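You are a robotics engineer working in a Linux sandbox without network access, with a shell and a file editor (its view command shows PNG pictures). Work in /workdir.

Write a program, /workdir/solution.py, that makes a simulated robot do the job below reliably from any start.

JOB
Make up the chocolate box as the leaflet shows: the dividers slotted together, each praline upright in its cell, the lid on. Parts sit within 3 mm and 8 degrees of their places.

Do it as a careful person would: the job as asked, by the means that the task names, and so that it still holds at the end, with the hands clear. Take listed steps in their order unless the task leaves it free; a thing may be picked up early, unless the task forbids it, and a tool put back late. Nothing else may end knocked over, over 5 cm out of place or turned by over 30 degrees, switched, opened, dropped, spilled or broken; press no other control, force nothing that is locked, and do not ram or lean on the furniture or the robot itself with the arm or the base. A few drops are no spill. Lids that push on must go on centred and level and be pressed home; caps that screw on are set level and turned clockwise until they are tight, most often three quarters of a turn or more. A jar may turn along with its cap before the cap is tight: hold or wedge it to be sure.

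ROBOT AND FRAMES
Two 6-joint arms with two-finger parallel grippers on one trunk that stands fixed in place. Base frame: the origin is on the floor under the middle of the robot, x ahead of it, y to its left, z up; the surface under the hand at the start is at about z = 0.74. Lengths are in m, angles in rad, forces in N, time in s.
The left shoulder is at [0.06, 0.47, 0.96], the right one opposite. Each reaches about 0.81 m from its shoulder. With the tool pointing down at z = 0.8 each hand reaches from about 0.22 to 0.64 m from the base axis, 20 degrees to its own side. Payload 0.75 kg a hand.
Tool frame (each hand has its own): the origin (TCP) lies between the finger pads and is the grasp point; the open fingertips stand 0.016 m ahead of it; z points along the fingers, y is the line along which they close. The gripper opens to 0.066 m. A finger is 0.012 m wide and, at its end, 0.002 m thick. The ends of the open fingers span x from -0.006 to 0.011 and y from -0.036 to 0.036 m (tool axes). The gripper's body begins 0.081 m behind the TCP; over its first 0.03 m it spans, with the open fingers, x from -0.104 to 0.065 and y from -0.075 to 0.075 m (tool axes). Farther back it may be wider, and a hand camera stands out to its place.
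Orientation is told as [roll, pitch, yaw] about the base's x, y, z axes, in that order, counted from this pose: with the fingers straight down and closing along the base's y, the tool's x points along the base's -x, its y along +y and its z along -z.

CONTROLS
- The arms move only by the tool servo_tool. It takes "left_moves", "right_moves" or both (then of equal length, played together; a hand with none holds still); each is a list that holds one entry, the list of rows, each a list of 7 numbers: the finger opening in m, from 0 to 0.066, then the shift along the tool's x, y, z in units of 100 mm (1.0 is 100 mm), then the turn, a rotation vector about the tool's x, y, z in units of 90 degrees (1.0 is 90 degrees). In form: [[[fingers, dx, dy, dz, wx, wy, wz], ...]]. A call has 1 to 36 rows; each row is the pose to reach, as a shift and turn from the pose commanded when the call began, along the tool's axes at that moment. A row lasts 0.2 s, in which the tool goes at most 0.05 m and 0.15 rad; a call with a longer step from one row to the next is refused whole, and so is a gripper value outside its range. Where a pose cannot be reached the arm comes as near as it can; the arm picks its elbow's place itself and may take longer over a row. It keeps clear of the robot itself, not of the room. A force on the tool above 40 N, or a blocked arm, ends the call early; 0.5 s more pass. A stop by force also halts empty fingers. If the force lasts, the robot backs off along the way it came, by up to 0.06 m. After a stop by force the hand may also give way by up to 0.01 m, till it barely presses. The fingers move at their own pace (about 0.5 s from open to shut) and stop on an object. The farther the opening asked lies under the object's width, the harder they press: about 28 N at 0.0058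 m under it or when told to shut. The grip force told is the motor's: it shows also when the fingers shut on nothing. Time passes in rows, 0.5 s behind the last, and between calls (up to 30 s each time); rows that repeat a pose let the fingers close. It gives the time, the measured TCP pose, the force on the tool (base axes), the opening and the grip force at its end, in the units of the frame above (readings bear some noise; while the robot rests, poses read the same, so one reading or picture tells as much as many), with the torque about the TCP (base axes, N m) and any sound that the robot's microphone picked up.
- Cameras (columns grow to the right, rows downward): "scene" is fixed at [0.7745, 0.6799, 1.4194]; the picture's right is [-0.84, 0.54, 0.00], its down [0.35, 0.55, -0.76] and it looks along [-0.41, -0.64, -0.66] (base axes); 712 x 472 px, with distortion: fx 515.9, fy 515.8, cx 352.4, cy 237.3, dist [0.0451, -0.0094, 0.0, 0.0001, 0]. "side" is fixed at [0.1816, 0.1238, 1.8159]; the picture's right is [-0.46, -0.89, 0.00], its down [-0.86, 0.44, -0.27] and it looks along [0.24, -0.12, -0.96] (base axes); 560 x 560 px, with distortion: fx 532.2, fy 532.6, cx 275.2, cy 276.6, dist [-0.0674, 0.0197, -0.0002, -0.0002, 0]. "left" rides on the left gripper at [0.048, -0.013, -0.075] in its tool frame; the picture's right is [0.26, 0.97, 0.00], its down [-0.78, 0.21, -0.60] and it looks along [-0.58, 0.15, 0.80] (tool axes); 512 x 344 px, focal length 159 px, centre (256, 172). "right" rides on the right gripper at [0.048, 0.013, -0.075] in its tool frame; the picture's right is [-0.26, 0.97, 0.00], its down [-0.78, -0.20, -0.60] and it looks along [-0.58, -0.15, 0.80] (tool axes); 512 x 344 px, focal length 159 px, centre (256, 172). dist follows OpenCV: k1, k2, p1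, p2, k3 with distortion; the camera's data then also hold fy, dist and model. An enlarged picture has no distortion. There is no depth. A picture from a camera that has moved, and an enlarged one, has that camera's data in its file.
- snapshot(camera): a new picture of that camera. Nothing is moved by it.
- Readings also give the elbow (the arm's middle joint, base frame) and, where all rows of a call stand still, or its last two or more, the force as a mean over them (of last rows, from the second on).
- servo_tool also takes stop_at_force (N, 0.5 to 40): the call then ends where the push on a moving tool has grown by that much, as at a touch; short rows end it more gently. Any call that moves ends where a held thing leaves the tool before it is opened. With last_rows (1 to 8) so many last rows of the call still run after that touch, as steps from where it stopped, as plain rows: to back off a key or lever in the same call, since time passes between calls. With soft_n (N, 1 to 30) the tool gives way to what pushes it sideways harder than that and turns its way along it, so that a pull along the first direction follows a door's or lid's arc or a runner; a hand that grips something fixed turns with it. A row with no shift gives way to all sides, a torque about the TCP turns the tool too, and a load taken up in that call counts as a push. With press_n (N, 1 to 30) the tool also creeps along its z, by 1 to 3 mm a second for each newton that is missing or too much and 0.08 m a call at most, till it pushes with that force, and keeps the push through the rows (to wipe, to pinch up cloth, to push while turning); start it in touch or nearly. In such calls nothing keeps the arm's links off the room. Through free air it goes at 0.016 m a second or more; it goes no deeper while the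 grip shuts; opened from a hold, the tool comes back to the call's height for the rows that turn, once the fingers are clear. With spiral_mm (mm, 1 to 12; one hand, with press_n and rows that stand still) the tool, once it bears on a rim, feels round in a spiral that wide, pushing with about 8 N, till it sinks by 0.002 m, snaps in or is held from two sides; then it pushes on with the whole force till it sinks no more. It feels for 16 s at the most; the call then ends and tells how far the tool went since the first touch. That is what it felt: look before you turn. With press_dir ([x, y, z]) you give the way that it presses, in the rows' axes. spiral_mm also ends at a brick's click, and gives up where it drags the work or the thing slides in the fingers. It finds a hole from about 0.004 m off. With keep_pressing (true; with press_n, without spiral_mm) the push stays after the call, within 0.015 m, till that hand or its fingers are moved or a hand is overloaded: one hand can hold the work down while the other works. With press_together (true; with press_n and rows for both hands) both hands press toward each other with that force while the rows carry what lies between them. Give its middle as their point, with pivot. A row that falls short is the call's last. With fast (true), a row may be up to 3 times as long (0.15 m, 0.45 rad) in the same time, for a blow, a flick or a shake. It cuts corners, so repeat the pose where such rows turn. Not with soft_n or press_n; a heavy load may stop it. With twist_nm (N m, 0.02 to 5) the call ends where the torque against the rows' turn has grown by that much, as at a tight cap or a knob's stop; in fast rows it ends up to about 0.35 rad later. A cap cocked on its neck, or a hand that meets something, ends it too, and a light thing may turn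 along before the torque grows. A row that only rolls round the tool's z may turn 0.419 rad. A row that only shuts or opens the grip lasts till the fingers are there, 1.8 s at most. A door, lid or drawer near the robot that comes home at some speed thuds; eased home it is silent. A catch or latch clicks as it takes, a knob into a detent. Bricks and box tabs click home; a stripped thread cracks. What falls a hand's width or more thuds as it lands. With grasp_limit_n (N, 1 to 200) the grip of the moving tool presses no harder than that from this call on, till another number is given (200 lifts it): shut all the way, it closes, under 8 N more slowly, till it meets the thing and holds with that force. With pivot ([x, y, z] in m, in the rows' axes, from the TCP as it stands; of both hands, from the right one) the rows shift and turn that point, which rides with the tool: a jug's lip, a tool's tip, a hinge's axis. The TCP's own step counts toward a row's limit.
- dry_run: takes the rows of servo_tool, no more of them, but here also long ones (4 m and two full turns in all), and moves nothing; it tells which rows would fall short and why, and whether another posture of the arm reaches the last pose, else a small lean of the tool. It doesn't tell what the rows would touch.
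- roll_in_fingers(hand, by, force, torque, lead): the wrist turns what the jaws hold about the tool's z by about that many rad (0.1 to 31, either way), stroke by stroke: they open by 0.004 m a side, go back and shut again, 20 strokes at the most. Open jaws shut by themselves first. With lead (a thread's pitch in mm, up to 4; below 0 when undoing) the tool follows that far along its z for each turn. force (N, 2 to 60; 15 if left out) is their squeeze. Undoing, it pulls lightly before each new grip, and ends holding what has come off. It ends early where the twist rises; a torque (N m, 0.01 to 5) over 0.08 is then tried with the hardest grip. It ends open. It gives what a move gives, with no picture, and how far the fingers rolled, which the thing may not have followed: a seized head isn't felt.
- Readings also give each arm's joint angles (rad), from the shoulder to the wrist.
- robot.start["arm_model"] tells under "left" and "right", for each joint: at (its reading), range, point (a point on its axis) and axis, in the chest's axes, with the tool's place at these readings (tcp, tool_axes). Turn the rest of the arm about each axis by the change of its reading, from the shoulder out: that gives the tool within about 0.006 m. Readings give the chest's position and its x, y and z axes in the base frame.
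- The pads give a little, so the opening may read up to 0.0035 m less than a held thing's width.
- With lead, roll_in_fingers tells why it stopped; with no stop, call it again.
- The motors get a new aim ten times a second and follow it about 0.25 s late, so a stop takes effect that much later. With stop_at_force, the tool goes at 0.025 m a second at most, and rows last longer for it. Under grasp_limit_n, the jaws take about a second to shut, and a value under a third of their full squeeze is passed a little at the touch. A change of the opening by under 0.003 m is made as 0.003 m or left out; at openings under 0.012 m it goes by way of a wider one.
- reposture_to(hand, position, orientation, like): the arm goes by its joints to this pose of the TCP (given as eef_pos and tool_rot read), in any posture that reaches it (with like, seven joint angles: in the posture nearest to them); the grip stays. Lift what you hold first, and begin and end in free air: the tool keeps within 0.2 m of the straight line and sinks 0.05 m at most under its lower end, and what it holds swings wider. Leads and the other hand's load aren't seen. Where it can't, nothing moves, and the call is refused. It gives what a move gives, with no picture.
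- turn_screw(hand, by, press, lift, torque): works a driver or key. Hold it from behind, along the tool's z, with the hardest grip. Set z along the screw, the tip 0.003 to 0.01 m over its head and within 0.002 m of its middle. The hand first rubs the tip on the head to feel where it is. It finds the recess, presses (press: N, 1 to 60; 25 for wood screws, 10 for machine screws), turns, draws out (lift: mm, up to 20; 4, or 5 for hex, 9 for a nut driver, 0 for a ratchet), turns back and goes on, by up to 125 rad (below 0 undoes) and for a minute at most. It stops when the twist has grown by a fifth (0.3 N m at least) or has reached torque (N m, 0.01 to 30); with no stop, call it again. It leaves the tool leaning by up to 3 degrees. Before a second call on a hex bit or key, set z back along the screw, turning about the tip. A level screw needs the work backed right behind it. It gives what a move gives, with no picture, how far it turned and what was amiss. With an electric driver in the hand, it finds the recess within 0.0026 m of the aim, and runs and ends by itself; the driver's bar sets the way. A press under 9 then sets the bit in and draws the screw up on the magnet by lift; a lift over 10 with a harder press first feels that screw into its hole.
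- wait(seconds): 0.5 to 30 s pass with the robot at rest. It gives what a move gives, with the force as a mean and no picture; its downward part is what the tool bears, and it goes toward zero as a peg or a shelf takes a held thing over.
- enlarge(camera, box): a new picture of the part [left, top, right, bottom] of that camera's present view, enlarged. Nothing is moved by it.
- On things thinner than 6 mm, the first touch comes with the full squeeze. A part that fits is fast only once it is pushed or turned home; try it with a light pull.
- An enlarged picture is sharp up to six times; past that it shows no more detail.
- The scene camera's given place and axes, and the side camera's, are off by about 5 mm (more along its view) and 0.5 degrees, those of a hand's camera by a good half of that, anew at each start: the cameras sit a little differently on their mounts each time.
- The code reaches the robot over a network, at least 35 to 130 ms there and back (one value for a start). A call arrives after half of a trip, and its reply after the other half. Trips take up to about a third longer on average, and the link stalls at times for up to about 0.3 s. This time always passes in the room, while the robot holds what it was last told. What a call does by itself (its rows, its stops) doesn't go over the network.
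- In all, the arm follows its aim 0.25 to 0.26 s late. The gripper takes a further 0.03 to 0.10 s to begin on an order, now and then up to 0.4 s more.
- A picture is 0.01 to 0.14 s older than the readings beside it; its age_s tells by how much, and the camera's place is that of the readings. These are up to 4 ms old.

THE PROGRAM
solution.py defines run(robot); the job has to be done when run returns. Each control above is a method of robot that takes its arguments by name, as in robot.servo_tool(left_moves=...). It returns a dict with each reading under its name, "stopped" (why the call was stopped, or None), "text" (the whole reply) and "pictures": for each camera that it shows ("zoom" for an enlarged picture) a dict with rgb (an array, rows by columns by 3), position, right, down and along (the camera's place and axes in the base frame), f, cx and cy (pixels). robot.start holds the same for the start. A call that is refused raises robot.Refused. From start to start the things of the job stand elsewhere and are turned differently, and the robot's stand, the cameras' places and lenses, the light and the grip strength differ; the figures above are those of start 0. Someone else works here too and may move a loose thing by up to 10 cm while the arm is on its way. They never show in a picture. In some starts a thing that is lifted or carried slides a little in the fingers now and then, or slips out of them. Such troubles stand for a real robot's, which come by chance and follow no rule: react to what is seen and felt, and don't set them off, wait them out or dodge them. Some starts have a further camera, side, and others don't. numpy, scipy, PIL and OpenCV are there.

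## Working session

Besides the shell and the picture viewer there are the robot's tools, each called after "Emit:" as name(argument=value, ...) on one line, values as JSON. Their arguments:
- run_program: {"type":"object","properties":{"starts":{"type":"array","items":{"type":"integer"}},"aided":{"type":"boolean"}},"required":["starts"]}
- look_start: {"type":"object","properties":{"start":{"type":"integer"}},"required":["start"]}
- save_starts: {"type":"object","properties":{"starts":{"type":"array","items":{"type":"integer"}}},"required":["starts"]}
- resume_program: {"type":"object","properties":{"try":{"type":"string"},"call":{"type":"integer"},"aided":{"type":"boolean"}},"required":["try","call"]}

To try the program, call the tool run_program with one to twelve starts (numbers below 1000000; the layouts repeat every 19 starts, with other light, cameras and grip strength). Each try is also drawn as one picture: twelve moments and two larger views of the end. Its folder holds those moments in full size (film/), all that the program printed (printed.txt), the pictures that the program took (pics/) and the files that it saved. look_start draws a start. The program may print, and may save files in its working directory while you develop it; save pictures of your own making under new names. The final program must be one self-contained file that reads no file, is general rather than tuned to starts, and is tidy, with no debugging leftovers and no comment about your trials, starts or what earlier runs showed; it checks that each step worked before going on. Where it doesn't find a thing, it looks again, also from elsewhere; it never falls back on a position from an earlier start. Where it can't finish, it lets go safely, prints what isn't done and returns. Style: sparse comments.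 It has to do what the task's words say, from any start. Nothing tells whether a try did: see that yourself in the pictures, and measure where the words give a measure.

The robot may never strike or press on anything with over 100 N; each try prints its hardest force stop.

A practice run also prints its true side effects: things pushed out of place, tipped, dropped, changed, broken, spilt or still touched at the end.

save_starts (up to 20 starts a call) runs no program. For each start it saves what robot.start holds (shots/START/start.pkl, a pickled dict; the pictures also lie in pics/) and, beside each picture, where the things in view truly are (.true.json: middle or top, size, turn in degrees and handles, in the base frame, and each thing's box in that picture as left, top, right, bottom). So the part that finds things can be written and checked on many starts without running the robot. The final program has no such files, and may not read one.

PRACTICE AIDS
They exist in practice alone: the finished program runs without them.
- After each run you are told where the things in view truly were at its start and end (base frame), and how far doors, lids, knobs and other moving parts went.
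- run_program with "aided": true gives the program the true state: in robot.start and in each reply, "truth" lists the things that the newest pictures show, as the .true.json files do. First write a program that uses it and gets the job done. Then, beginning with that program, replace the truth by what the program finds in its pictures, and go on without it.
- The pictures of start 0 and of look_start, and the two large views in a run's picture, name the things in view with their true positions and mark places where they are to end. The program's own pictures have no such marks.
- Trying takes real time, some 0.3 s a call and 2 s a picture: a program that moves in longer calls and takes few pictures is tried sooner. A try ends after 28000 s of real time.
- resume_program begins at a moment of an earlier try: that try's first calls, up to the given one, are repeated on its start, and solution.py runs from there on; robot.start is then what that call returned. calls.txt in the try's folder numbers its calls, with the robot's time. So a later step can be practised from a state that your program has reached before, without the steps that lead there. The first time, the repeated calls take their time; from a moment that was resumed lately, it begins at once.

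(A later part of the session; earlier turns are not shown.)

```bash
cd /workdir; ls; wc -l src/*; cat build.py; cat src/80_pralines.py
```

```text
build.py
dev
final_v1.py
pics
runs
shots
solution.py
src
src_v1
src_v10
src_v11
src_v12
src_v2
src_v3
src_v4
src_v5
src_v6
src_v7
src_v8
src_v9
start0
truth.py
v
    95 src/10_geom.py
   213 src/20_vision.py
    94 src/30_shapes.py
   250 src/40_arm.py
   150 src/50_find.py
    89 src/55_pralines_seen.py
   193 src/60_cell.py
   296 src/70_table.py
   268 src/75_dividers.py
   465 src/80_pralines.py
   196 src/85_lid.py
    68 src/90_run.py
  2377 total
"""build.py [dev|final] [extra files]: joins src/*.py into solution.py; #DBG lines are for development only."""
import sys,glob
mode=sys.argv[1]; fs=sorted(glob.glob('/workdir/src/*.py'))
txt=[open(f).read() for f in fs]
if mode=='final':
    out=''.join(l for l in ''.join(txt).splitlines(True) if '#DBG' not in l).rstrip()+'\n'
else:
    out=txt[0]+open('/workdir/dev/hdr.py').read()+''.join(txt[1:])+''.join(open(f).read() for f in sys.argv[2:])
open('/workdir/solution.py','w').write(out); compile(out,'s','exec'); print(len(out.splitlines()),'lines')
# ---------------------------------------------------------------- pralines

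# As the leaflet shows it: the box's x runs to the right, and the far row comes first.
FILLING = [(colour, Pose([0.04 * k - 0.06, y, FLOOR + CUP_HEIGHT]))
           for y, row in ((0.02, (RED, GOLD, BLUE, WHITE)), (-0.02, (BLUE, WHITE, GOLD, RED)))
           for k, colour in enumerate(row)]
GENTLE = 4
PACKING_DEPTH, TURNING_DEPTH = -1 * MM, 4 * MM
YAWS = np.arange(0, 360, 7.5) * DEG
UPRIGHT = 14 * DEG
IN_FINGERS = (1.5 * MM, 1.5 * MM, 1.5 * MM, 0.06, 0.06, 1e-3)
IN_CELL = (4 * MM, 4 * MM, 0.3 * MM, 0.01, 0.01, 1e-3)


def around(centre, R, depth):
    """Tool pose whose fingertips reach depth past the centre."""
    return Pose(centre - R @ (PAD - [0, 0, depth]), R)


def cell_clearance(place, points, spare=1):
    """How far the lowest of these points (box axes) stays above what surrounds a cell; spare widens the surroundings."""
    inside = (np.abs(points[:, :2] - place.p[:2]) < (19 - spare * np.array([2.5, 1])) * MM).all(1)
    over_wall = (np.abs(points[:, :2]) > (np.array([79, 39]) - spare) * MM).any(1)
    return (points[:, 2] - np.where(over_wall, RIM, np.where(inside, FLOOR, FLOOR + DIVIDER_HEIGHT))).min()


class PralineWork:
    """Finds the pralines, stands fallen ones up and sets them in their cells."""

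    def __init__(self, table):
        self.table, self.arm = table, table.right
        self.loose, self.held, self.errand, self.lost_at, self.delivered = [], None, None, None, False
        self.grips = 0

    def choose_hand(self, point):
        """The right hand, unless the point is a stretch for it and nearer to the left one."""
        to_left, to_right = (norm((point - arm.chain.shoulder)[:2]) for arm in self.table.arms)
        self.arm, other = self.table.arms if to_right > max(to_left, 0.68) else self.table.arms[::-1]
        self.table.park(other)
        return self.arm

    # ------------------------------------------------------------ looking

    def examine(self, point):
        table, arm = self.table, self.choose_hand(point)
        table.chart()
        poses = [table.viewpoint(arm, point, 0.17, side, slant)
                 for side, slant in ((0, 0), (0.8, 0.4), (-0.8, 0.4), (0.4, 0.4), (-0.4, 0.4), (0, 0.5))]
        poses = [pose for pose in poses if pose and table.clearance(pose, WIDE) > 0.02]

        def worth(pair):
            a, b = ((pose @ arm.mount).p - point for pose in pair)
            return min(norm(a / norm(a) - b / norm(b)), 0.6) - 1.5 * (norm(a) + norm(b))

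        arm.opening = WIDE
        poses = max(combinations(poses, 2), key=worth, default=poses)
        views = [table.zoom(arm, [point], 0.03) for pose in poses if table.visit(arm, pose)]
        if not views:
            log('no view of',point*1e3)  #DBG
            return None
        sweet = Praline(views, point)
        log('examine',[v.n for v in views],(point*1e3).round(),sweet.colour,sweet.pose.p*1e3,round(sweet.pose.tilt/DEG),round(sweet.quality,2),round(sweet.fit.share,2)); [keep(v,[(PRALINE[sweet.colour],sweet.pose)],[sweet.fit]) for v in views]  #DBG
        return sweet if sweet.real and abs(sweet.pose.p[2] - TABLE - 0.014) < 0.012 else None

    def note(self, sweet):
        if sweet and all(norm(sweet.pose.p - other.pose.p) > 0.015 for other in self.loose):
            self.loose.append(sweet)
        self.table.sweets = [each.pose.p for each in self.loose]

    def forget(self, sweet):
        self.loose = [each for each in self.loose if each is not sweet]
        self.note(None)

    def unfilled(self):
        return [(colour, place) for colour, place in FILLING if all(place is not at for _, at in self.table.packed)]

    def lacking(self):
        """The colours of the pralines that are neither packed nor known; one that lies cup up may be of any."""
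        plain = Counter(sweet.colour for sweet in self.loose if sweet.pose.tilt < 110 * DEG)
        lacking = Counter(colour for colour, _ in self.unfilled()) - plain
        return list(lacking) if lacking.total() + plain.total() > len(self.loose) else []

    def collect(self, points, tried):
        """Examines these places until all pralines are known; tells whether they are."""
        for point in points:
            known = [(sweet.pose.p, 0.018) for sweet in self.loose] + [(other, 0.01) for other in tried]
            if self.lacking() and all(norm((point - other)[:2]) > near for other, near in known):
                tried.append(point)
                self.note(self.examine(point))
        return not self.lacking()

    def search(self, near=None):
        table, tried = self.table, []
        near = np.r_[table.right.chain.shoulder[:2] + [0.38, 0.25] if near is None else near[:2], TABLE]
        arm = self.choose_hand(near)
        arm.opening, self.lost_at = WIDE, None
        for views in table.searches(arm, near):
            table.box = table.box_in(views) or table.box
            if self.collect(table.sweets_in(views), tried):
                return True
            self.choose_hand(near)
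        return False

    def from_above(self, *angles):
        """Both hands' views of the box, the left one's with the first of these sides and rolls that it reaches."""
        table = self.table
        return table.overlook(lambda: [table.viewpoint(table.left, table.box.p + UP * RIM, 0.21, side, roll=roll, ahead=0.25)
                                       for side, roll in angles])

    def take_stock(self):
        if not self.collect(list(self.table.sweets), []):
            self.search()

    # ------------------------------------------------------------ taking

    def holds(self):
        return self.arm.opening == 0 and 0.018 < self.arm.gap < 0.031

    def close_on(self, pose, tool):
        arm = self.arm
        arm.opening = 0.038
        arm.line(tool + UP * 0.02, tool + UP * 0.012, step=0.008)
        arm.line(tool, step=0.006)
        arm.trim(tool, PAD, (1.2, 1.2, 0.9), 12)
        self.held = Pose(arm.pose.inv @ pose.p * [1, 0, 1], arm.pose.R.T @ pose.R)
        arm.grip(0, grasp_limit_n=GENTLE)
        self.grips += 1
        log('  gripped',round(arm.gap*1e3,1),self.held.p*1e3,arm.reply[arm.side+'_grip_force'])  #DBG
        if not self.holds():
            arm.grip(0.038)
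            arm.line(arm.pose + UP * 0.03)

    def take(self, sweet, R, depth, errand):
        """Lifts a praline off the table; errand is what is to be done with it."""
        table, arm, centre = self.table, self.arm, sweet.pose.p
        self.forget(sweet)
        arm.opening, self.lost_at, self.errand = 0.05, centre, errand
        table.travel(arm, around(centre, R, depth) + UP * 0.035)
        view = table.zoom(arm, [centre], 0.028)
        seen = Praline([view], centre, [sweet.colour], [sweet.pose.R[:, 2]], 2 * MM)
        log('take',sweet.colour,view.n,(seen.pose.p-centre)*1e3,round(seen.pose.tilt/DEG),round(seen.quality,2),round(seen.fit.share,2)); keep(view,[(PRALINE[sweet.colour],seen.pose)],[seen.fit])  #DBG
        if seen.real:
            ray = seen.pose.p - view.pose.p
            centre = seen.pose.p + ray * 0.75 * (centre - seen.pose.p)[2] / ray[2]
            self.close_on(Pose(centre, sweet.pose.R), around(centre, R, depth))
        if self.holds():
            arm.line(arm.pose + UP * 0.012, arm.pose + UP * 0.045, step=0.012)

    def can_work(self, tool):
        return self.table.clearance(tool, 0.04) > 1.5 * MM and self.reaches(tool, 0.59)

    def reaches(self, tool, most):
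        return self.arm.can(tool, most) and self.arm.can(tool + UP * 0.045, most)

    def awkwardness(self, tool):
        twist = wrap(heading(tool.R[:, 1]) - np.pi / 2 - self.arm.bearing(tool.p))
        return (max(self.arm.stretch(tool) - 0.55, 0) / 0.025) ** 2 + 0.3 * twist ** 2

    # ------------------------------------------------------------ standing up

    def stand_up(self, sweet):
        """Takes a praline to a free spot, as near to upright as one turn of the wrist allows."""
        axis, options = sweet.pose.R[:, 2], []
        self.choose_hand(sweet.pose.p)
        for yaw in YAWS:
            for lean in np.r_[-40:30:10, 30:56:5] * DEG:
                R = pointing_down(yaw, lean)
                cost = 6 * (R[:, 1] @ axis) ** 2 + self.awkwardness(around(sweet.pose.p, R, TURNING_DEPTH)) + lean ** 2
                for end in np.arange(-40, 46, 5) * DEG:
                    left = np.arccos(np.clip((pointing_down(yaw, end) @ R.T @ axis)[2], -1, 1))
                    options.append((cost + 8 * left + end ** 2, yaw, lean, end))
        self.table.chart(sweet.pose.p)
        can_take = cache(lambda yaw, lean: self.can_work(around(sweet.pose.p, pointing_down(yaw, lean), TURNING_DEPTH)))
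        spot = cache(self.free_spot)
        for _, yaw, lean, end in sorted(options):
            if can_take(yaw, lean) and spot(end):
                log('stand_up',round(sweet.pose.tilt/DEG),(np.array([yaw,lean,end])/DEG).round(),spot(end)[0]*1e3)  #DBG
                errand = partial(self.set_down, sweet.colour, *spot(end))
                return self.take(sweet, pointing_down(yaw, lean), TURNING_DEPTH, errand)
        return self.stand_up(self.in_the_way(sweet))

    def in_the_way(self, sweet):
        """The praline that lies where the leaning hand has to be."""
        to_sweet = sweet.pose.p - self.arm.chain.shoulder
        hand = sweet.pose.p - about_z(heading(to_sweet)) @ [0.08, 0, 0]
        nearer = [each for each in self.loose
                  if norm(each.pose.p - self.arm.chain.shoulder) < norm(to_sweet) and norm(each.pose.p - hand) < 0.1]
        if not nearer:
            raise Trouble("a praline is out of reach")
        return min(nearer, key=lambda each: norm(each.pose.p - hand))

    def free_spot(self, lean):
        """A point on open ground, and tool axes with this lean that reach it."""
        for point in self.table.open_ground(self.arm):
            tools = [around(point + UP * 0.014, pointing_down(yaw, lean), TURNING_DEPTH) for yaw in YAWS[::2]]
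            for tool in sorted(tools, key=self.awkwardness)[:12]:
                if self.can_work(tool):
                    return point, tool.R
        return None

    def set_down(self, colour, point, R):
        arm = self.arm
        lower = -corners(PRALINE[colour], Pose(R=R @ self.held.R))[:, 2].min()
        tool = Pose(point + UP * (lower + 2 * MM) - R @ self.held.p, R)
        arm.carry(tool + UP * 0.05)
        arm.line(tool, step=0.008)
        arm.trim(tool, PAD, (9, 9, 1.5), 4)
        arm.grip(0.04)
        arm.line(arm.pose + UP * 0.04)
        sweet = self.examine(point + UP * CUP_HEIGHT)
        if sweet and sweet.pose.tilt < 30 * DEG:
            sweet.pose = Pose(sweet.pose.p)
        self.note(sweet)
        self.lost_at, self.grips = None if sweet else point, 0

    # ------------------------------------------------------------ packing

    def lowering(self, place, tool, gap=0.025):
        """The tool raised till its slightly opened fingers clear the cell, and by how much; leaning, it wanders more."""
        spare = 0.5 * MM + 4 * MM * norm(tool.R[:2, 2])
        rise = max(0, spare - cell_clearance(place, (self.table.box.inv @ tool) @ finger_points(max(gap, 0.025) + 0.0035)))
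        return tool + UP * rise, rise

    def plan(self, sweet, place):
        """Cost and tool axes for taking and for setting down, with the same lean."""
        table, options = self.table, []
        table.chart(sweet.pose.p)
        for lean in np.arange(0, 41, 5) * DEG:
            ends = [self.lowering(place, around(table.box @ place.p, pointing_down(yaw, lean), PACKING_DEPTH))
                    for yaw in table.box.yaw + YAWS[::2]]
            ends = [(self.awkwardness(tool) + fall / (4 * MM), tool) for tool, fall in ends]
            ends.sort(key=lambda each: each[0])
            starts = [around(sweet.pose.p, pointing_down(yaw, lean), PACKING_DEPTH) for yaw in YAWS[::2]]
            starts.sort(key=self.awkwardness)
            end = next((each for each in ends[:8] if self.reaches(each[1], 0.595)), None)
            start = next((tool for tool in starts[:14] if self.can_work(tool)), None)
            if start and end:
                options.append((end[0] + 0.5 * self.awkwardness(start) + 5 * lean ** 2, start.R, end[1].R))
        return min(options, key=lambda option: option[0], default=None)

    def pack(self, colour, place):
        self.delivered, self.grips = False, 0
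        for _ in range(40):
            try:
                if self.holds():
                    self.errand()
                elif self.lost_at is not None:
                    self.retrieve(colour, place)
                elif not self.delivered:
                    self.fetch(colour, place)
                elif self.settle(colour, place):
                    return self.table.packed.append((PRALINE[colour], place))
            except Stopped:
                self.lost_at = self.arm.pose.p
        raise Trouble("a praline could not be set in its cell")

    def fetch(self, colour, place):
        fitting = [sweet for sweet in self.loose if sweet.colour == colour and sweet.pose.tilt < UPRIGHT]
        tipped = [sweet for sweet in self.loose if sweet.pose.tilt >= UPRIGHT]
        if not fitting and tipped:
            return self.stand_up(min(tipped, key=lambda each: (each.colour != colour, each.pose.tilt)))
        if not fitting:
            self.loose = []
            if not self.search() and all(sweet.colour != colour for sweet in self.loose):
                raise Trouble("a praline is not found")
            return None
        sweet = min(fitting, key=lambda each: norm(each.pose.p - self.table.right.chain.shoulder))
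        sweet.pose = Pose(sweet.pose.p)
        self.choose_hand(sweet.pose.p)
        plan = self.plan(sweet, place)
        if plan is None or plan[0] > 12 and norm(sweet.pose.p - self.arm.chain.shoulder) > 0.65:
            return self.stand_up(sweet)
        log('PACK',colour,place.p*1e3,round(plan[0],1),[(np.array([heading(R[:,1])-np.pi/2-self.table.box.yaw,np.arccos(-R[2,2])])/DEG).round() for R in plan[1:]])  #DBG
        return self.take(sweet, plan[1], PACKING_DEPTH + min(self.grips, 3) * MM, partial(self.put, colour, place, plan[2]))

    def see_box(self, arm, things=()):
        table = self.table
        pose = table.track_box(table.zoom(arm, corners(BOX, table.box)), things)
        table.box = pose or table.box
        return pose is not None

    def put(self, colour, place, R):
        table, arm = self.table, self.arm
        arm.carry(Pose(table.box @ place.p + UP * 0.045 - R @ self.held.p, R))
        guess = along_axis(arm.pose @ self.held.p, arm.pose.R @ self.held.R[:, 2])
        if not self.see_box(arm, [(PRALINE[colour], guess)]):
            table.chart()
            point = next(table.open_ground(arm))
            self.errand = partial(self.set_down, colour, point, pointing_down(arm.bearing(point), np.arccos(-R[2, 2])))
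            self.errand()
            return table.bring_box(arm)
        view = table.zoom(arm, [guess.p], 0.016)
        fit = Fit.best([view], PRALINE[colour], [guess, guess + UP * -0.004], [CUP, colour], IN_FINGERS, (5, 2.5, 1.5, 1))
        log('  in hand',view.n,round(arm.gap*1e3,1),self.held.p*1e3,arm.pose.inv@fit.pose.p*1e3,round(fit.pose.tilt/DEG),round(fit.share,2)); keep(view,[(PRALINE[colour],fit.pose)],[fit])  #DBG
        if fit.share > 0.4:
            self.held.p = arm.pose.inv @ fit.pose.p * [1, 0.5, 1]
        return self.release(place, R)

    def release(self, place, R):
        table, arm = self.table, self.arm
        at = self.held.p - [0.4 * MM, 0, 0]
        tool, fall = self.lowering(place, Pose(table.box @ place.p + UP * 1.5 * MM - R @ at, R), arm.gap)
        self.delivered, self.lost_at = True, None
        for attempt in range(3):
            if attempt:
                arm.line(arm.pose + UP * 0.03, step=0.008)
                arm.anchor()
            goal = tool + UP * (0.5 + attempt) * MM
            arm.line(goal + UP * 0.012, step=0.008)
            arm.trim(goal + UP * 0.012, at, (1, 1, 2), 6)
            arm.line(goal, step=0.004)
            if arm.trim(goal, at, (0.6, 0.6, 1), 12):
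                break
        log('  release',round(fall*1e3+1.5,1),(table.box.inv@(arm.pose@at)-place.p)*1e3,arm.force)  #DBG
        arm.relax(arm.gap + 0.0032)
        log('  opened',round(arm.gap*1e3,1),(table.box.inv@(arm.pose@at)-place.p)*1e3)  #DBG
        arm.line(arm.pose + UP * 0.02, step=0.007)
        arm.opening = WIDE
        arm.line(arm.pose + UP * 0.03)

    def in_cell(self, views, colour, place):
        box = self.table.box
        others = [(BOX, box)] + [(shape, box @ at) for shape, at in self.table.packed if norm(at.p - place.p) > MM]
        return Fit(views, PRALINE[colour], box @ place, [CUP, colour], IN_CELL, (6, 3, 1.5, 1), others=others)

    def locate(self, colour, place):
        """Where the praline stands in its cell, or None."""
        table, arm = self.table, self.arm
        for side in (None, 0, 0.7, -0.7):
            if side is not None:
                arm.opening = WIDE
                table.visit(arm, table.viewpoint(arm, table.box @ place.p, 0.16, side))
            if not self.see_box(arm):
                table.find_box(arm)
                continue
            view = table.zoom(arm, [table.box @ place.p], 0.02)
            fit = self.in_cell([view], colour, place)
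            log('  LANDED',colour,view.n,(table.box.inv@fit.pose.p-place.p)*1e3,round(fit.share,2),fit.count,true_miss(table,colour,place)); keep(view,[(PRALINE[colour],fit.pose)],[fit])  #DBG
            if fit.share > 0.3:
                return fit.pose
        return None

    def settle(self, colour, place):
        """Tells whether the praline stands in its cell."""
        pose = self.locate(colour, place)
        self.delivered, self.lost_at = False, None if pose else self.table.box.p
        return pose is not None

    # ------------------------------------------------------------ after a slip

    def retrieve(self, colour, place):
        """Looks for a lost praline on the table, unless it was lost over its cell, and then in the box."""
        if not self.delivered and self.search(self.lost_at):
            return
        for _ in range(8):
            sweet = self.stray()
            if not sweet or sweet.colour == colour and sweet.pose.tilt < 55 * DEG and norm(sweet.pose.p - place.p) < 0.011:
                self.delivered, self.lost_at = self.delivered or self.locate(colour, place) is not None, None
                return
            self.delivered = False
            if self.fish_out(sweet):
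                return
        raise Trouble("a praline could not be lifted out of the box")

    def stray(self):
        """A praline (box axes) that has fallen into a cell or onto the dividers, or None."""
        table, views = self.table, []
        table.station()
        for roll in (1.3, -1.3):
            views.append(self.from_above((0, roll), (0, roll / 2), (0, 0))[0])
            views[-1].pose = table.box.inv @ views[-1].pose
        points = [place.p for _, place in self.unfilled()]
        points += list(np.array(cuboid(range(-60, 61, 20), (-20, 0, 20), (35,))) * MM)
        found = [Praline(views, point, self.lacking() or DOMES, others=[(BOX, Pose())] + table.packed) for point in points]
        packed = [place.p for shape, place in table.packed if shape in PRALINE.values()]
        found = [sweet for sweet in found if sweet.real and 0.01 < sweet.pose.p[2] < 0.042
                 and all(norm(sweet.pose.p - other) > 0.015 for other in packed)]
        log('STRAY',[v.n for v in views],[(s.colour,(s.pose.p*1e3).round().tolist(),round(s.pose.tilt/DEG),round(float(s.quality),2),round(s.fit.share,2)) for s in sorted(found,key=lambda s:-s.quality-s.fit.share)[:4]],true_stray(table,views,self.lacking()))  #DBG
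        return max(found, key=lambda sweet: sweet.quality + sweet.fit.share, default=None)

    def deepest_grip(self, sweet, place):
        """Tool pose (box axes) and opening that reach as far down around the praline as its cell allows."""
        points = corners(PRALINE[sweet.colour], sweet.pose)
        for height in np.arange(sweet.pose.p[2] - 2 * MM, points[:, 2].max(), 0.5 * MM):
            grips = []
            for R in map(pointing_down, YAWS[::2]):
                cap = points[points[:, 2] > height - 2 * MM] @ R
                middle, gap = R @ (cap.min(0) + cap.max(0)) / 2, np.ptp(cap[:, 1]) + 1.5 * MM
                tool = around(np.r_[middle[:2], height], R, 0)
                if cell_clearance(place, tool @ finger_points(gap), 0) > -MM and self.reaches(self.table.box @ tool, 0.6):
                    grips.append((tool, gap))
            if grips:
                return min(grips, key=lambda grip: grip[1] / MM + self.awkwardness(self.table.box @ grip[0]))
        raise Trouble("a praline is out of reach")

    def fish_out(self, sweet):
        """Lifts a praline out of the box, or else draws it to its cell's middle; tells whether it is held."""
        table, arm = self.table, self.table.left
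        self.arm, self.lost_at = arm, table.box.p
        place = min((place for _, place in FILLING), key=lambda each: norm(each.p - sweet.pose.p))
        tool, gap = self.deepest_grip(sweet, place)
        miss = (tool @ PAD - place.p) * [1, 1, 0]
        table.chart()
        self.errand = partial(self.set_down, sweet.colour, *self.free_spot(0))
        arm.opening = gap
        table.travel(arm, table.box @ tool + UP * 0.03)
        if not self.see_box(arm):
            return False
        for shift, tries in ((UP * 0.012, 12), (0, 2)):
            arm.line(table.box @ (tool + shift), step=0.004)
            arm.trim(table.box @ (tool + shift), PAD, (0.6, 0.6, 0.8), tries)
        log('  FISH',round(tool.yaw/DEG),round(gap*1e3,1),round(arm.gap*1e3,1),tool@PAD*1e3,(table.box.inv@(arm.pose@PAD)-tool@PAD)*1e3,arm.force)  #DBG
        if (tool @ PAD - sweet.pose.p)[2] < 5 * MM or norm(miss) < 2 * MM:
            held = arm.pose.inv @ table.box @ sweet.pose
            self.held = Pose(held.p * [1, 0, 1], held.R)
            arm.grip(0, grasp_limit_n=GENTLE)
            log('    shut',round(arm.gap*1e3,1),table.box.inv@(arm.pose@PAD)*1e3)  #DBG
        else:
            arm.line(table.box @ (tool + -miss), step=0.002)
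            arm.trim(table.box @ (tool + -miss), PAD, (0.8, 0.8, 1.5), 4)
            log('    drawn',table.box.inv@(arm.pose@PAD)*1e3,arm.force)  #DBG
        if not self.holds():
            arm.relax(gap)
        arm.line(arm.pose + UP * 0.02, arm.pose + UP * 0.05, step=0.007)
        return self.holds()

    # ------------------------------------------------------------ centring, with the left hand

    def off_centre(self, tolerance):
        """Colours, places and misses of the pralines that stand off the middle of their cells."""
        table = self.table
        views = self.from_above((0, 0), (0.4, 0), (-0.4, 0))
        fits = [(colour, place, self.in_cell(views, colour, place)) for colour, place in FILLING]
        misses = [(colour, place, (table.box.inv @ fit.pose.p - place.p) * [1, 1, 0])
                  for colour, place, fit in fits if fit.share > 0.25]
        for c,p,f in fits: log(' CELL',c,views[0].n,views[1].n,p.p[:2]*1e3,(table.box.inv@f.pose.p-p.p)*1e3,round(f.share,2),f.count,true_miss(table,c,p)); [keep(v,[(PRALINE[c],f.pose)],[f]) for v in views]  #DBG
        return [each for each in misses if norm(each[2]) > tolerance]

    def nudge(self, colour, place, miss):
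        """Takes the dome loosely between the fingertips, as low as the cell allows, and closes them over the middle."""
        table, arm = self.table, self.table.left
        radii, heights = np.array(DOMES[colour]).T * MM
        yaw = round(heading(miss) / (45 * DEG)) * 45 * DEG
        for height in np.arange(4 * MM, heights[-1] - 2 * MM, 0.3 * MM):
            gap = 2 * np.interp(height, heights, radii) + 2.6 * MM
            ways = [around(place.p + UP * height, pointing_down(yaw + side * 90 * DEG), 0) for side in (-1, 1)]
            points = np.vstack([(tool + shift) @ finger_points(gap) for tool in ways for shift in (0, 0.7 * miss)])
            if cell_clearance(place, points) > -MM:
                break
        homeward = arm.chain.shoulder - table.box.p
        tool = max(ways, key=lambda way: (arm.can(table.box @ way, 0.6), (table.box @ way).R[:, 0] @ homeward))
        arm.opening = gap
        table.travel(arm, table.box @ (tool + 0.7 * miss) + UP * 0.03)
        if not self.see_box(arm):
            return
        for shift, tries in ((0.7 * miss + UP * 0.012, 12), (0.7 * miss, 3), (0, 8)):
            arm.line(table.box @ (tool + shift), step=0.004)
            arm.trim(table.box @ (tool + shift), PAD, (0.6, 0.6, 0.8), tries)
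            log('  nudge at',(table.box.inv@(arm.pose@PAD)-place.p)*1e3,(arm.pose@PAD-table.box@(tool+shift)@PAD)*1e3,round(arm.gap*1e3,1),arm.force)  #DBG
        arm.relax(gap - 5 * MM, grasp_limit_n=GENTLE)
        grabbed=arm.gap,arm.reply['left_grip_force']  #DBG
        arm.relax(max(gap, arm.gap + 0.0032))
        log('  NUDGE',colour,place.p[:2]*1e3,miss*1e3,round(yaw/DEG),round(height*1e3,1),round(gap*1e3,1),round(grabbed[0]*1e3,1),grabbed[1],(table.box.inv@(arm.pose@PAD)-place.p)*1e3,round(arm.gap*1e3,1),arm.reply['left_grip_force'])  #DBG
        arm.line(arm.pose + UP * 0.015, arm.pose + UP * 0.04, step=0.007)
```

```bash
cd /workdir; cat src/90_run.py; cat dev/x22.py; cat src/55_pralines_seen.py
```

```text
# ---------------------------------------------------------------- the job

def steps(table):
    sweets, shorts = PralineWork(table), [DividerStep(table, SHORT, place) for place in SHORT_PLACES]

    def set_out():
        table.park(table.right)
        table.spot = table.work_spot()
        table.bring_box(table.left)
        table.box = turned_like(table.box, flat(0, 0, 0, -np.pi / 2))
        table.park(table.left)
        table.station()

    def pralines():
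        for colour, place in sweets.unfilled():
            sweets.pack(colour, place)

    def squaring():
        table.station()
        for tolerance in np.linspace(2.3, 3.2, 6) * MM:
            for short in shorts:
                short.straighten()
            misses = sweets.off_centre(tolerance)
            if not misses:
                return
            for miss in misses:
                with suppress(Stopped):
                    sweets.nudge(*miss)
        raise Trouble("a praline could not be centred")

    return [("finding the box", table.calibrate),
            ("finding the parts", table.take_stock),
            ("finding the pralines", sweets.take_stock),
            ("bringing the box within reach", set_out),
            ("the long divider", DividerStep(table, LONG, LONG_PLACE).run),
            *[(f"short divider {k + 1}", short.run) for k, short in enumerate(shorts)],
            ("the pralines", pralines),
            ("checking the filling", squaring),
            ("the lid", LidStep(table).run)]


def persist(step):
    for _ in range(2):
        try:
            return step()
        except Stopped:
            continue
    return step()


def run(robot):
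    table = Table(robot)
    left_to_do = steps(table)
    try:
        while left_to_do:
            table.tag=left_to_do[0][0]; log('STEP',table.tag,table.left.reply['t'])  #DBG
            persist(left_to_do[0][1])
            left_to_do.pop(0)
        print("The chocolate box is made up.")
    except Exception as trouble:
        import traceback; log(traceback.format_exc())  #DBG
        print(f"Stopped: {trouble}. Not done: {', '.join(name for name, _ in left_to_do)}.")
    for arm in table.arms:
        try:
            persist(partial(table.let_go, arm))
        except (Trouble, robot.Refused) as trouble:
            print(f"The {arm.side} hand is not clear: {trouble}.")
    dump(table)  #DBG

_put=PralineWork.put
_drops=[]
def _drop_put(self,colour,place,R):
    table,arm=self.table,self.arm
    k=8-len(self.unfilled())
    rng=np.random.default_rng(int(abs(table.right.q[0])*1e6))
    if k not in _drops:
        _drops.append(k)
        own=rng.random()<0.2
        at=place.p+np.r_[rng.normal(0,0.005,2),0] if own else FILLING[rng.integers(8)][1].p+np.r_[rng.uniform(-.013,.013,2),0]
        goal=Pose(table.box@at+UP*rng.uniform(.04,.055)-R@self.held.p,R)
        if arm.can(goal,.6):
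            arm.carry(goal)
            arm.grip(0.04)
            log('DROP',k,colour,(at*1e3).round(),own)
            self.delivered=own
            raise Stopped('dropped')
    return _put(self,colour,place,R)
PralineWork.put=_drop_put
_search=PralineWork.search
def _quick(self,near=None):
    table=self.table
    if near is not None and self.lost_at is not None and table.packed:
        T=_truth(table) or []
        inside=[t for t in T if 'praline' in t['name'] and (np.abs((table.box.inv@np.array(t['centre']))[:2])<[.08,.04]).all()]
        if len(inside)>8-len(self.unfilled()): return False
    return _search(self,near)
PralineWork.search=_quick
_unfilled=PralineWork.unfilled
_steps=steps
def steps(table):
    S=_steps(table); sweets=S[2][1].__self__
    def some():
        order=np.random.default_rng(int(abs(table.right.q[0])*1e6)).permutation(8)[:4]
        for k in order: sweets.pack(*FILLING[k])
    return S[:-3]+[('the pralines',some)]
def along_axis(p, axis):
    """A pose with this z axis."""
    spin = np.cross(UP, axis) if axis[2] > -0.9999 else np.array([1.0, 0, 0])
    return Pose(p, turn(spin / (norm(spin) + 1e-9) * np.arccos(np.clip(axis[2], -1, 1))))


def directions(count):
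    z, angle = np.linspace(1, -1, count), np.arange(count) * 2.39996
    return np.c_[np.sqrt(1 - z * z) * np.cos(angle), np.sqrt(1 - z * z) * np.sin(angle), z]


class Patch:
    """The part of a view around a point, seen straight on, rated for cup and for each dome; others' colours don't count."""

    SIDE, GRAIN = 84, 0.7 * MM

    def __init__(self, view, point, others):
        self.eye, distance = view.pose.p, norm(point - view.pose.p)
        self.pose = along_axis(self.eye, (point - self.eye) / distance)
        self.f = distance / self.GRAIN
        u = (np.arange(2 * self.SIDE) - self.SIDE + 0.5) / 2 / self.f
        pixels = view.project(self.pose @ (np.dstack([*np.meshgrid(u, u), np.ones((len(u), len(u)))]) * distance))
        rgb, shown = view.colours(pixels), view.shows(pixels)
        pale = likeness(rgb, WHITE)
        outskirts = shown & (np.hypot(*np.meshgrid(u, u)) * distance > 0.02)
        ground = np.percentile(pale[outskirts], 70) if shown.mean() > 0.5 else 9
        maps = {stuff: likeness(rgb, stuff) for stuff in (CUP, RED, GOLD, BLUE)}
        coloured = np.maximum.reduce(list(maps.values()))
        maps[WHITE] = 0.35 * (1 - coloured) + 0.65 * ramp(pale - ground, 0.1, 0.3) * (1 - coloured)
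        for stuff in (RED, GOLD, BLUE):
            maps[stuff] = np.maximum(maps[stuff], 0.5 * ramp(rgb.max(-1), 215, 245) * ramp(pale - ground, 0.1, 0.3))
        shrink = partial(cv2.resize, dsize=(self.SIDE, self.SIDE), interpolation=cv2.INTER_AREA)
        self.maps = {stuff: shrink(((2 * like - 1) * shown).astype(np.float32)) for stuff, like in maps.items()}
        for part, pose in [(part, pose) for shape, pose in others for part in shape if part.stuff in maps]:
            self.maps[part.stuff] -= self.mask(part, pose) * np.maximum(self.maps[part.stuff], 0)

    def mask(self, part, pose):
        q = self.pose.inv @ (pose @ part.corners)
        pixels = q[:, :2] / q[:, 2:] * self.f + (self.SIDE - 1) / 2
        outline = cv2.convexHull(np.round(pixels * 8).astype(np.int32))
        return cv2.fillConvexPoly(np.zeros((self.SIDE, self.SIDE), np.uint8), outline, 1, cv2.LINE_8, 3)

    def masks(self, colour, pose):
        """Where the cup and the dome would show."""
        cup, dome = (self.mask(part, pose) for part in PRALINE[colour])
        if (self.eye - pose.p) @ pose.R[:, 2] > 0:
            return cup > dome, dome > 0
        return cup > 0, dome > cup

    def score(self, colour, pose):
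        cup, dome = self.masks(colour, pose)
        return (self.maps[CUP][cup].sum() + self.maps[colour][dome].sum()) * (self.GRAIN / (12.3 * MM)) ** 2 / np.pi

    def match(self, colour, pose):
        """Best score with the praline shifted across the view, and the ray to it there."""
        edge = self.SIDE // 2 - 24
        scores = sum(cv2.matchTemplate(self.maps[stuff], mask[edge:-edge, edge:-edge].astype(np.float32), cv2.TM_CCORR)
                     for stuff, mask in zip((CUP, colour), self.masks(colour, pose)))
        _, best, _, at = cv2.minMaxLoc(scores)
        return best, self.pose.R @ np.r_[(np.array(at) - edge) / self.f, 1]


def nearest_point(eyes, rays, guess):
    """Where the rays meet, leaning on the guess's height."""
    rows = [np.eye(3) - np.outer(ray, ray) / (ray @ ray) for ray in rays]
    prior = np.diag([1e-6, 1e-6, 0.02])
    return np.linalg.solve(sum(rows) + prior, sum(row @ eye for row, eye in zip(rows, eyes)) + prior @ guess)


class Praline:
    """Colour and pose of the praline near a point; real tells whether there is one."""

    def __init__(self, views, point, colours=tuple(DOMES), axes=directions(120), height=5 * MM, others=()):
        patches, found = [Patch(view, point, others) for view in views], []
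        for colour in colours:
            for axis in axes:
                scores, rays = zip(*[patch.match(colour, along_axis(point, axis)) for patch in patches])
                found.append((sum(scores), colour, axis, rays))
        found.sort(key=lambda each: -each[0])
        self.quality, sigma = -9, (height, height, height, 0.2, 0.2, 1e-3)
        for _, colour, axis, rays in found[:4]:
            guess = along_axis(nearest_point([patch.eye for patch in patches], rays, point), axis)
            fit = Fit(views, PRALINE[colour], guess, [CUP, colour], sigma, (2.5, 1.5, 1), 2 * MM, others)
            quality = np.mean([patch.score(colour, fit.pose) for patch in patches])
            if quality > self.quality:
                self.quality, self.colour, self.pose, self.fit = quality, colour, fit.pose, fit
        self.real = self.fit.share > 0.25 and max(self.quality, 0) + self.fit.share > 0.65
```

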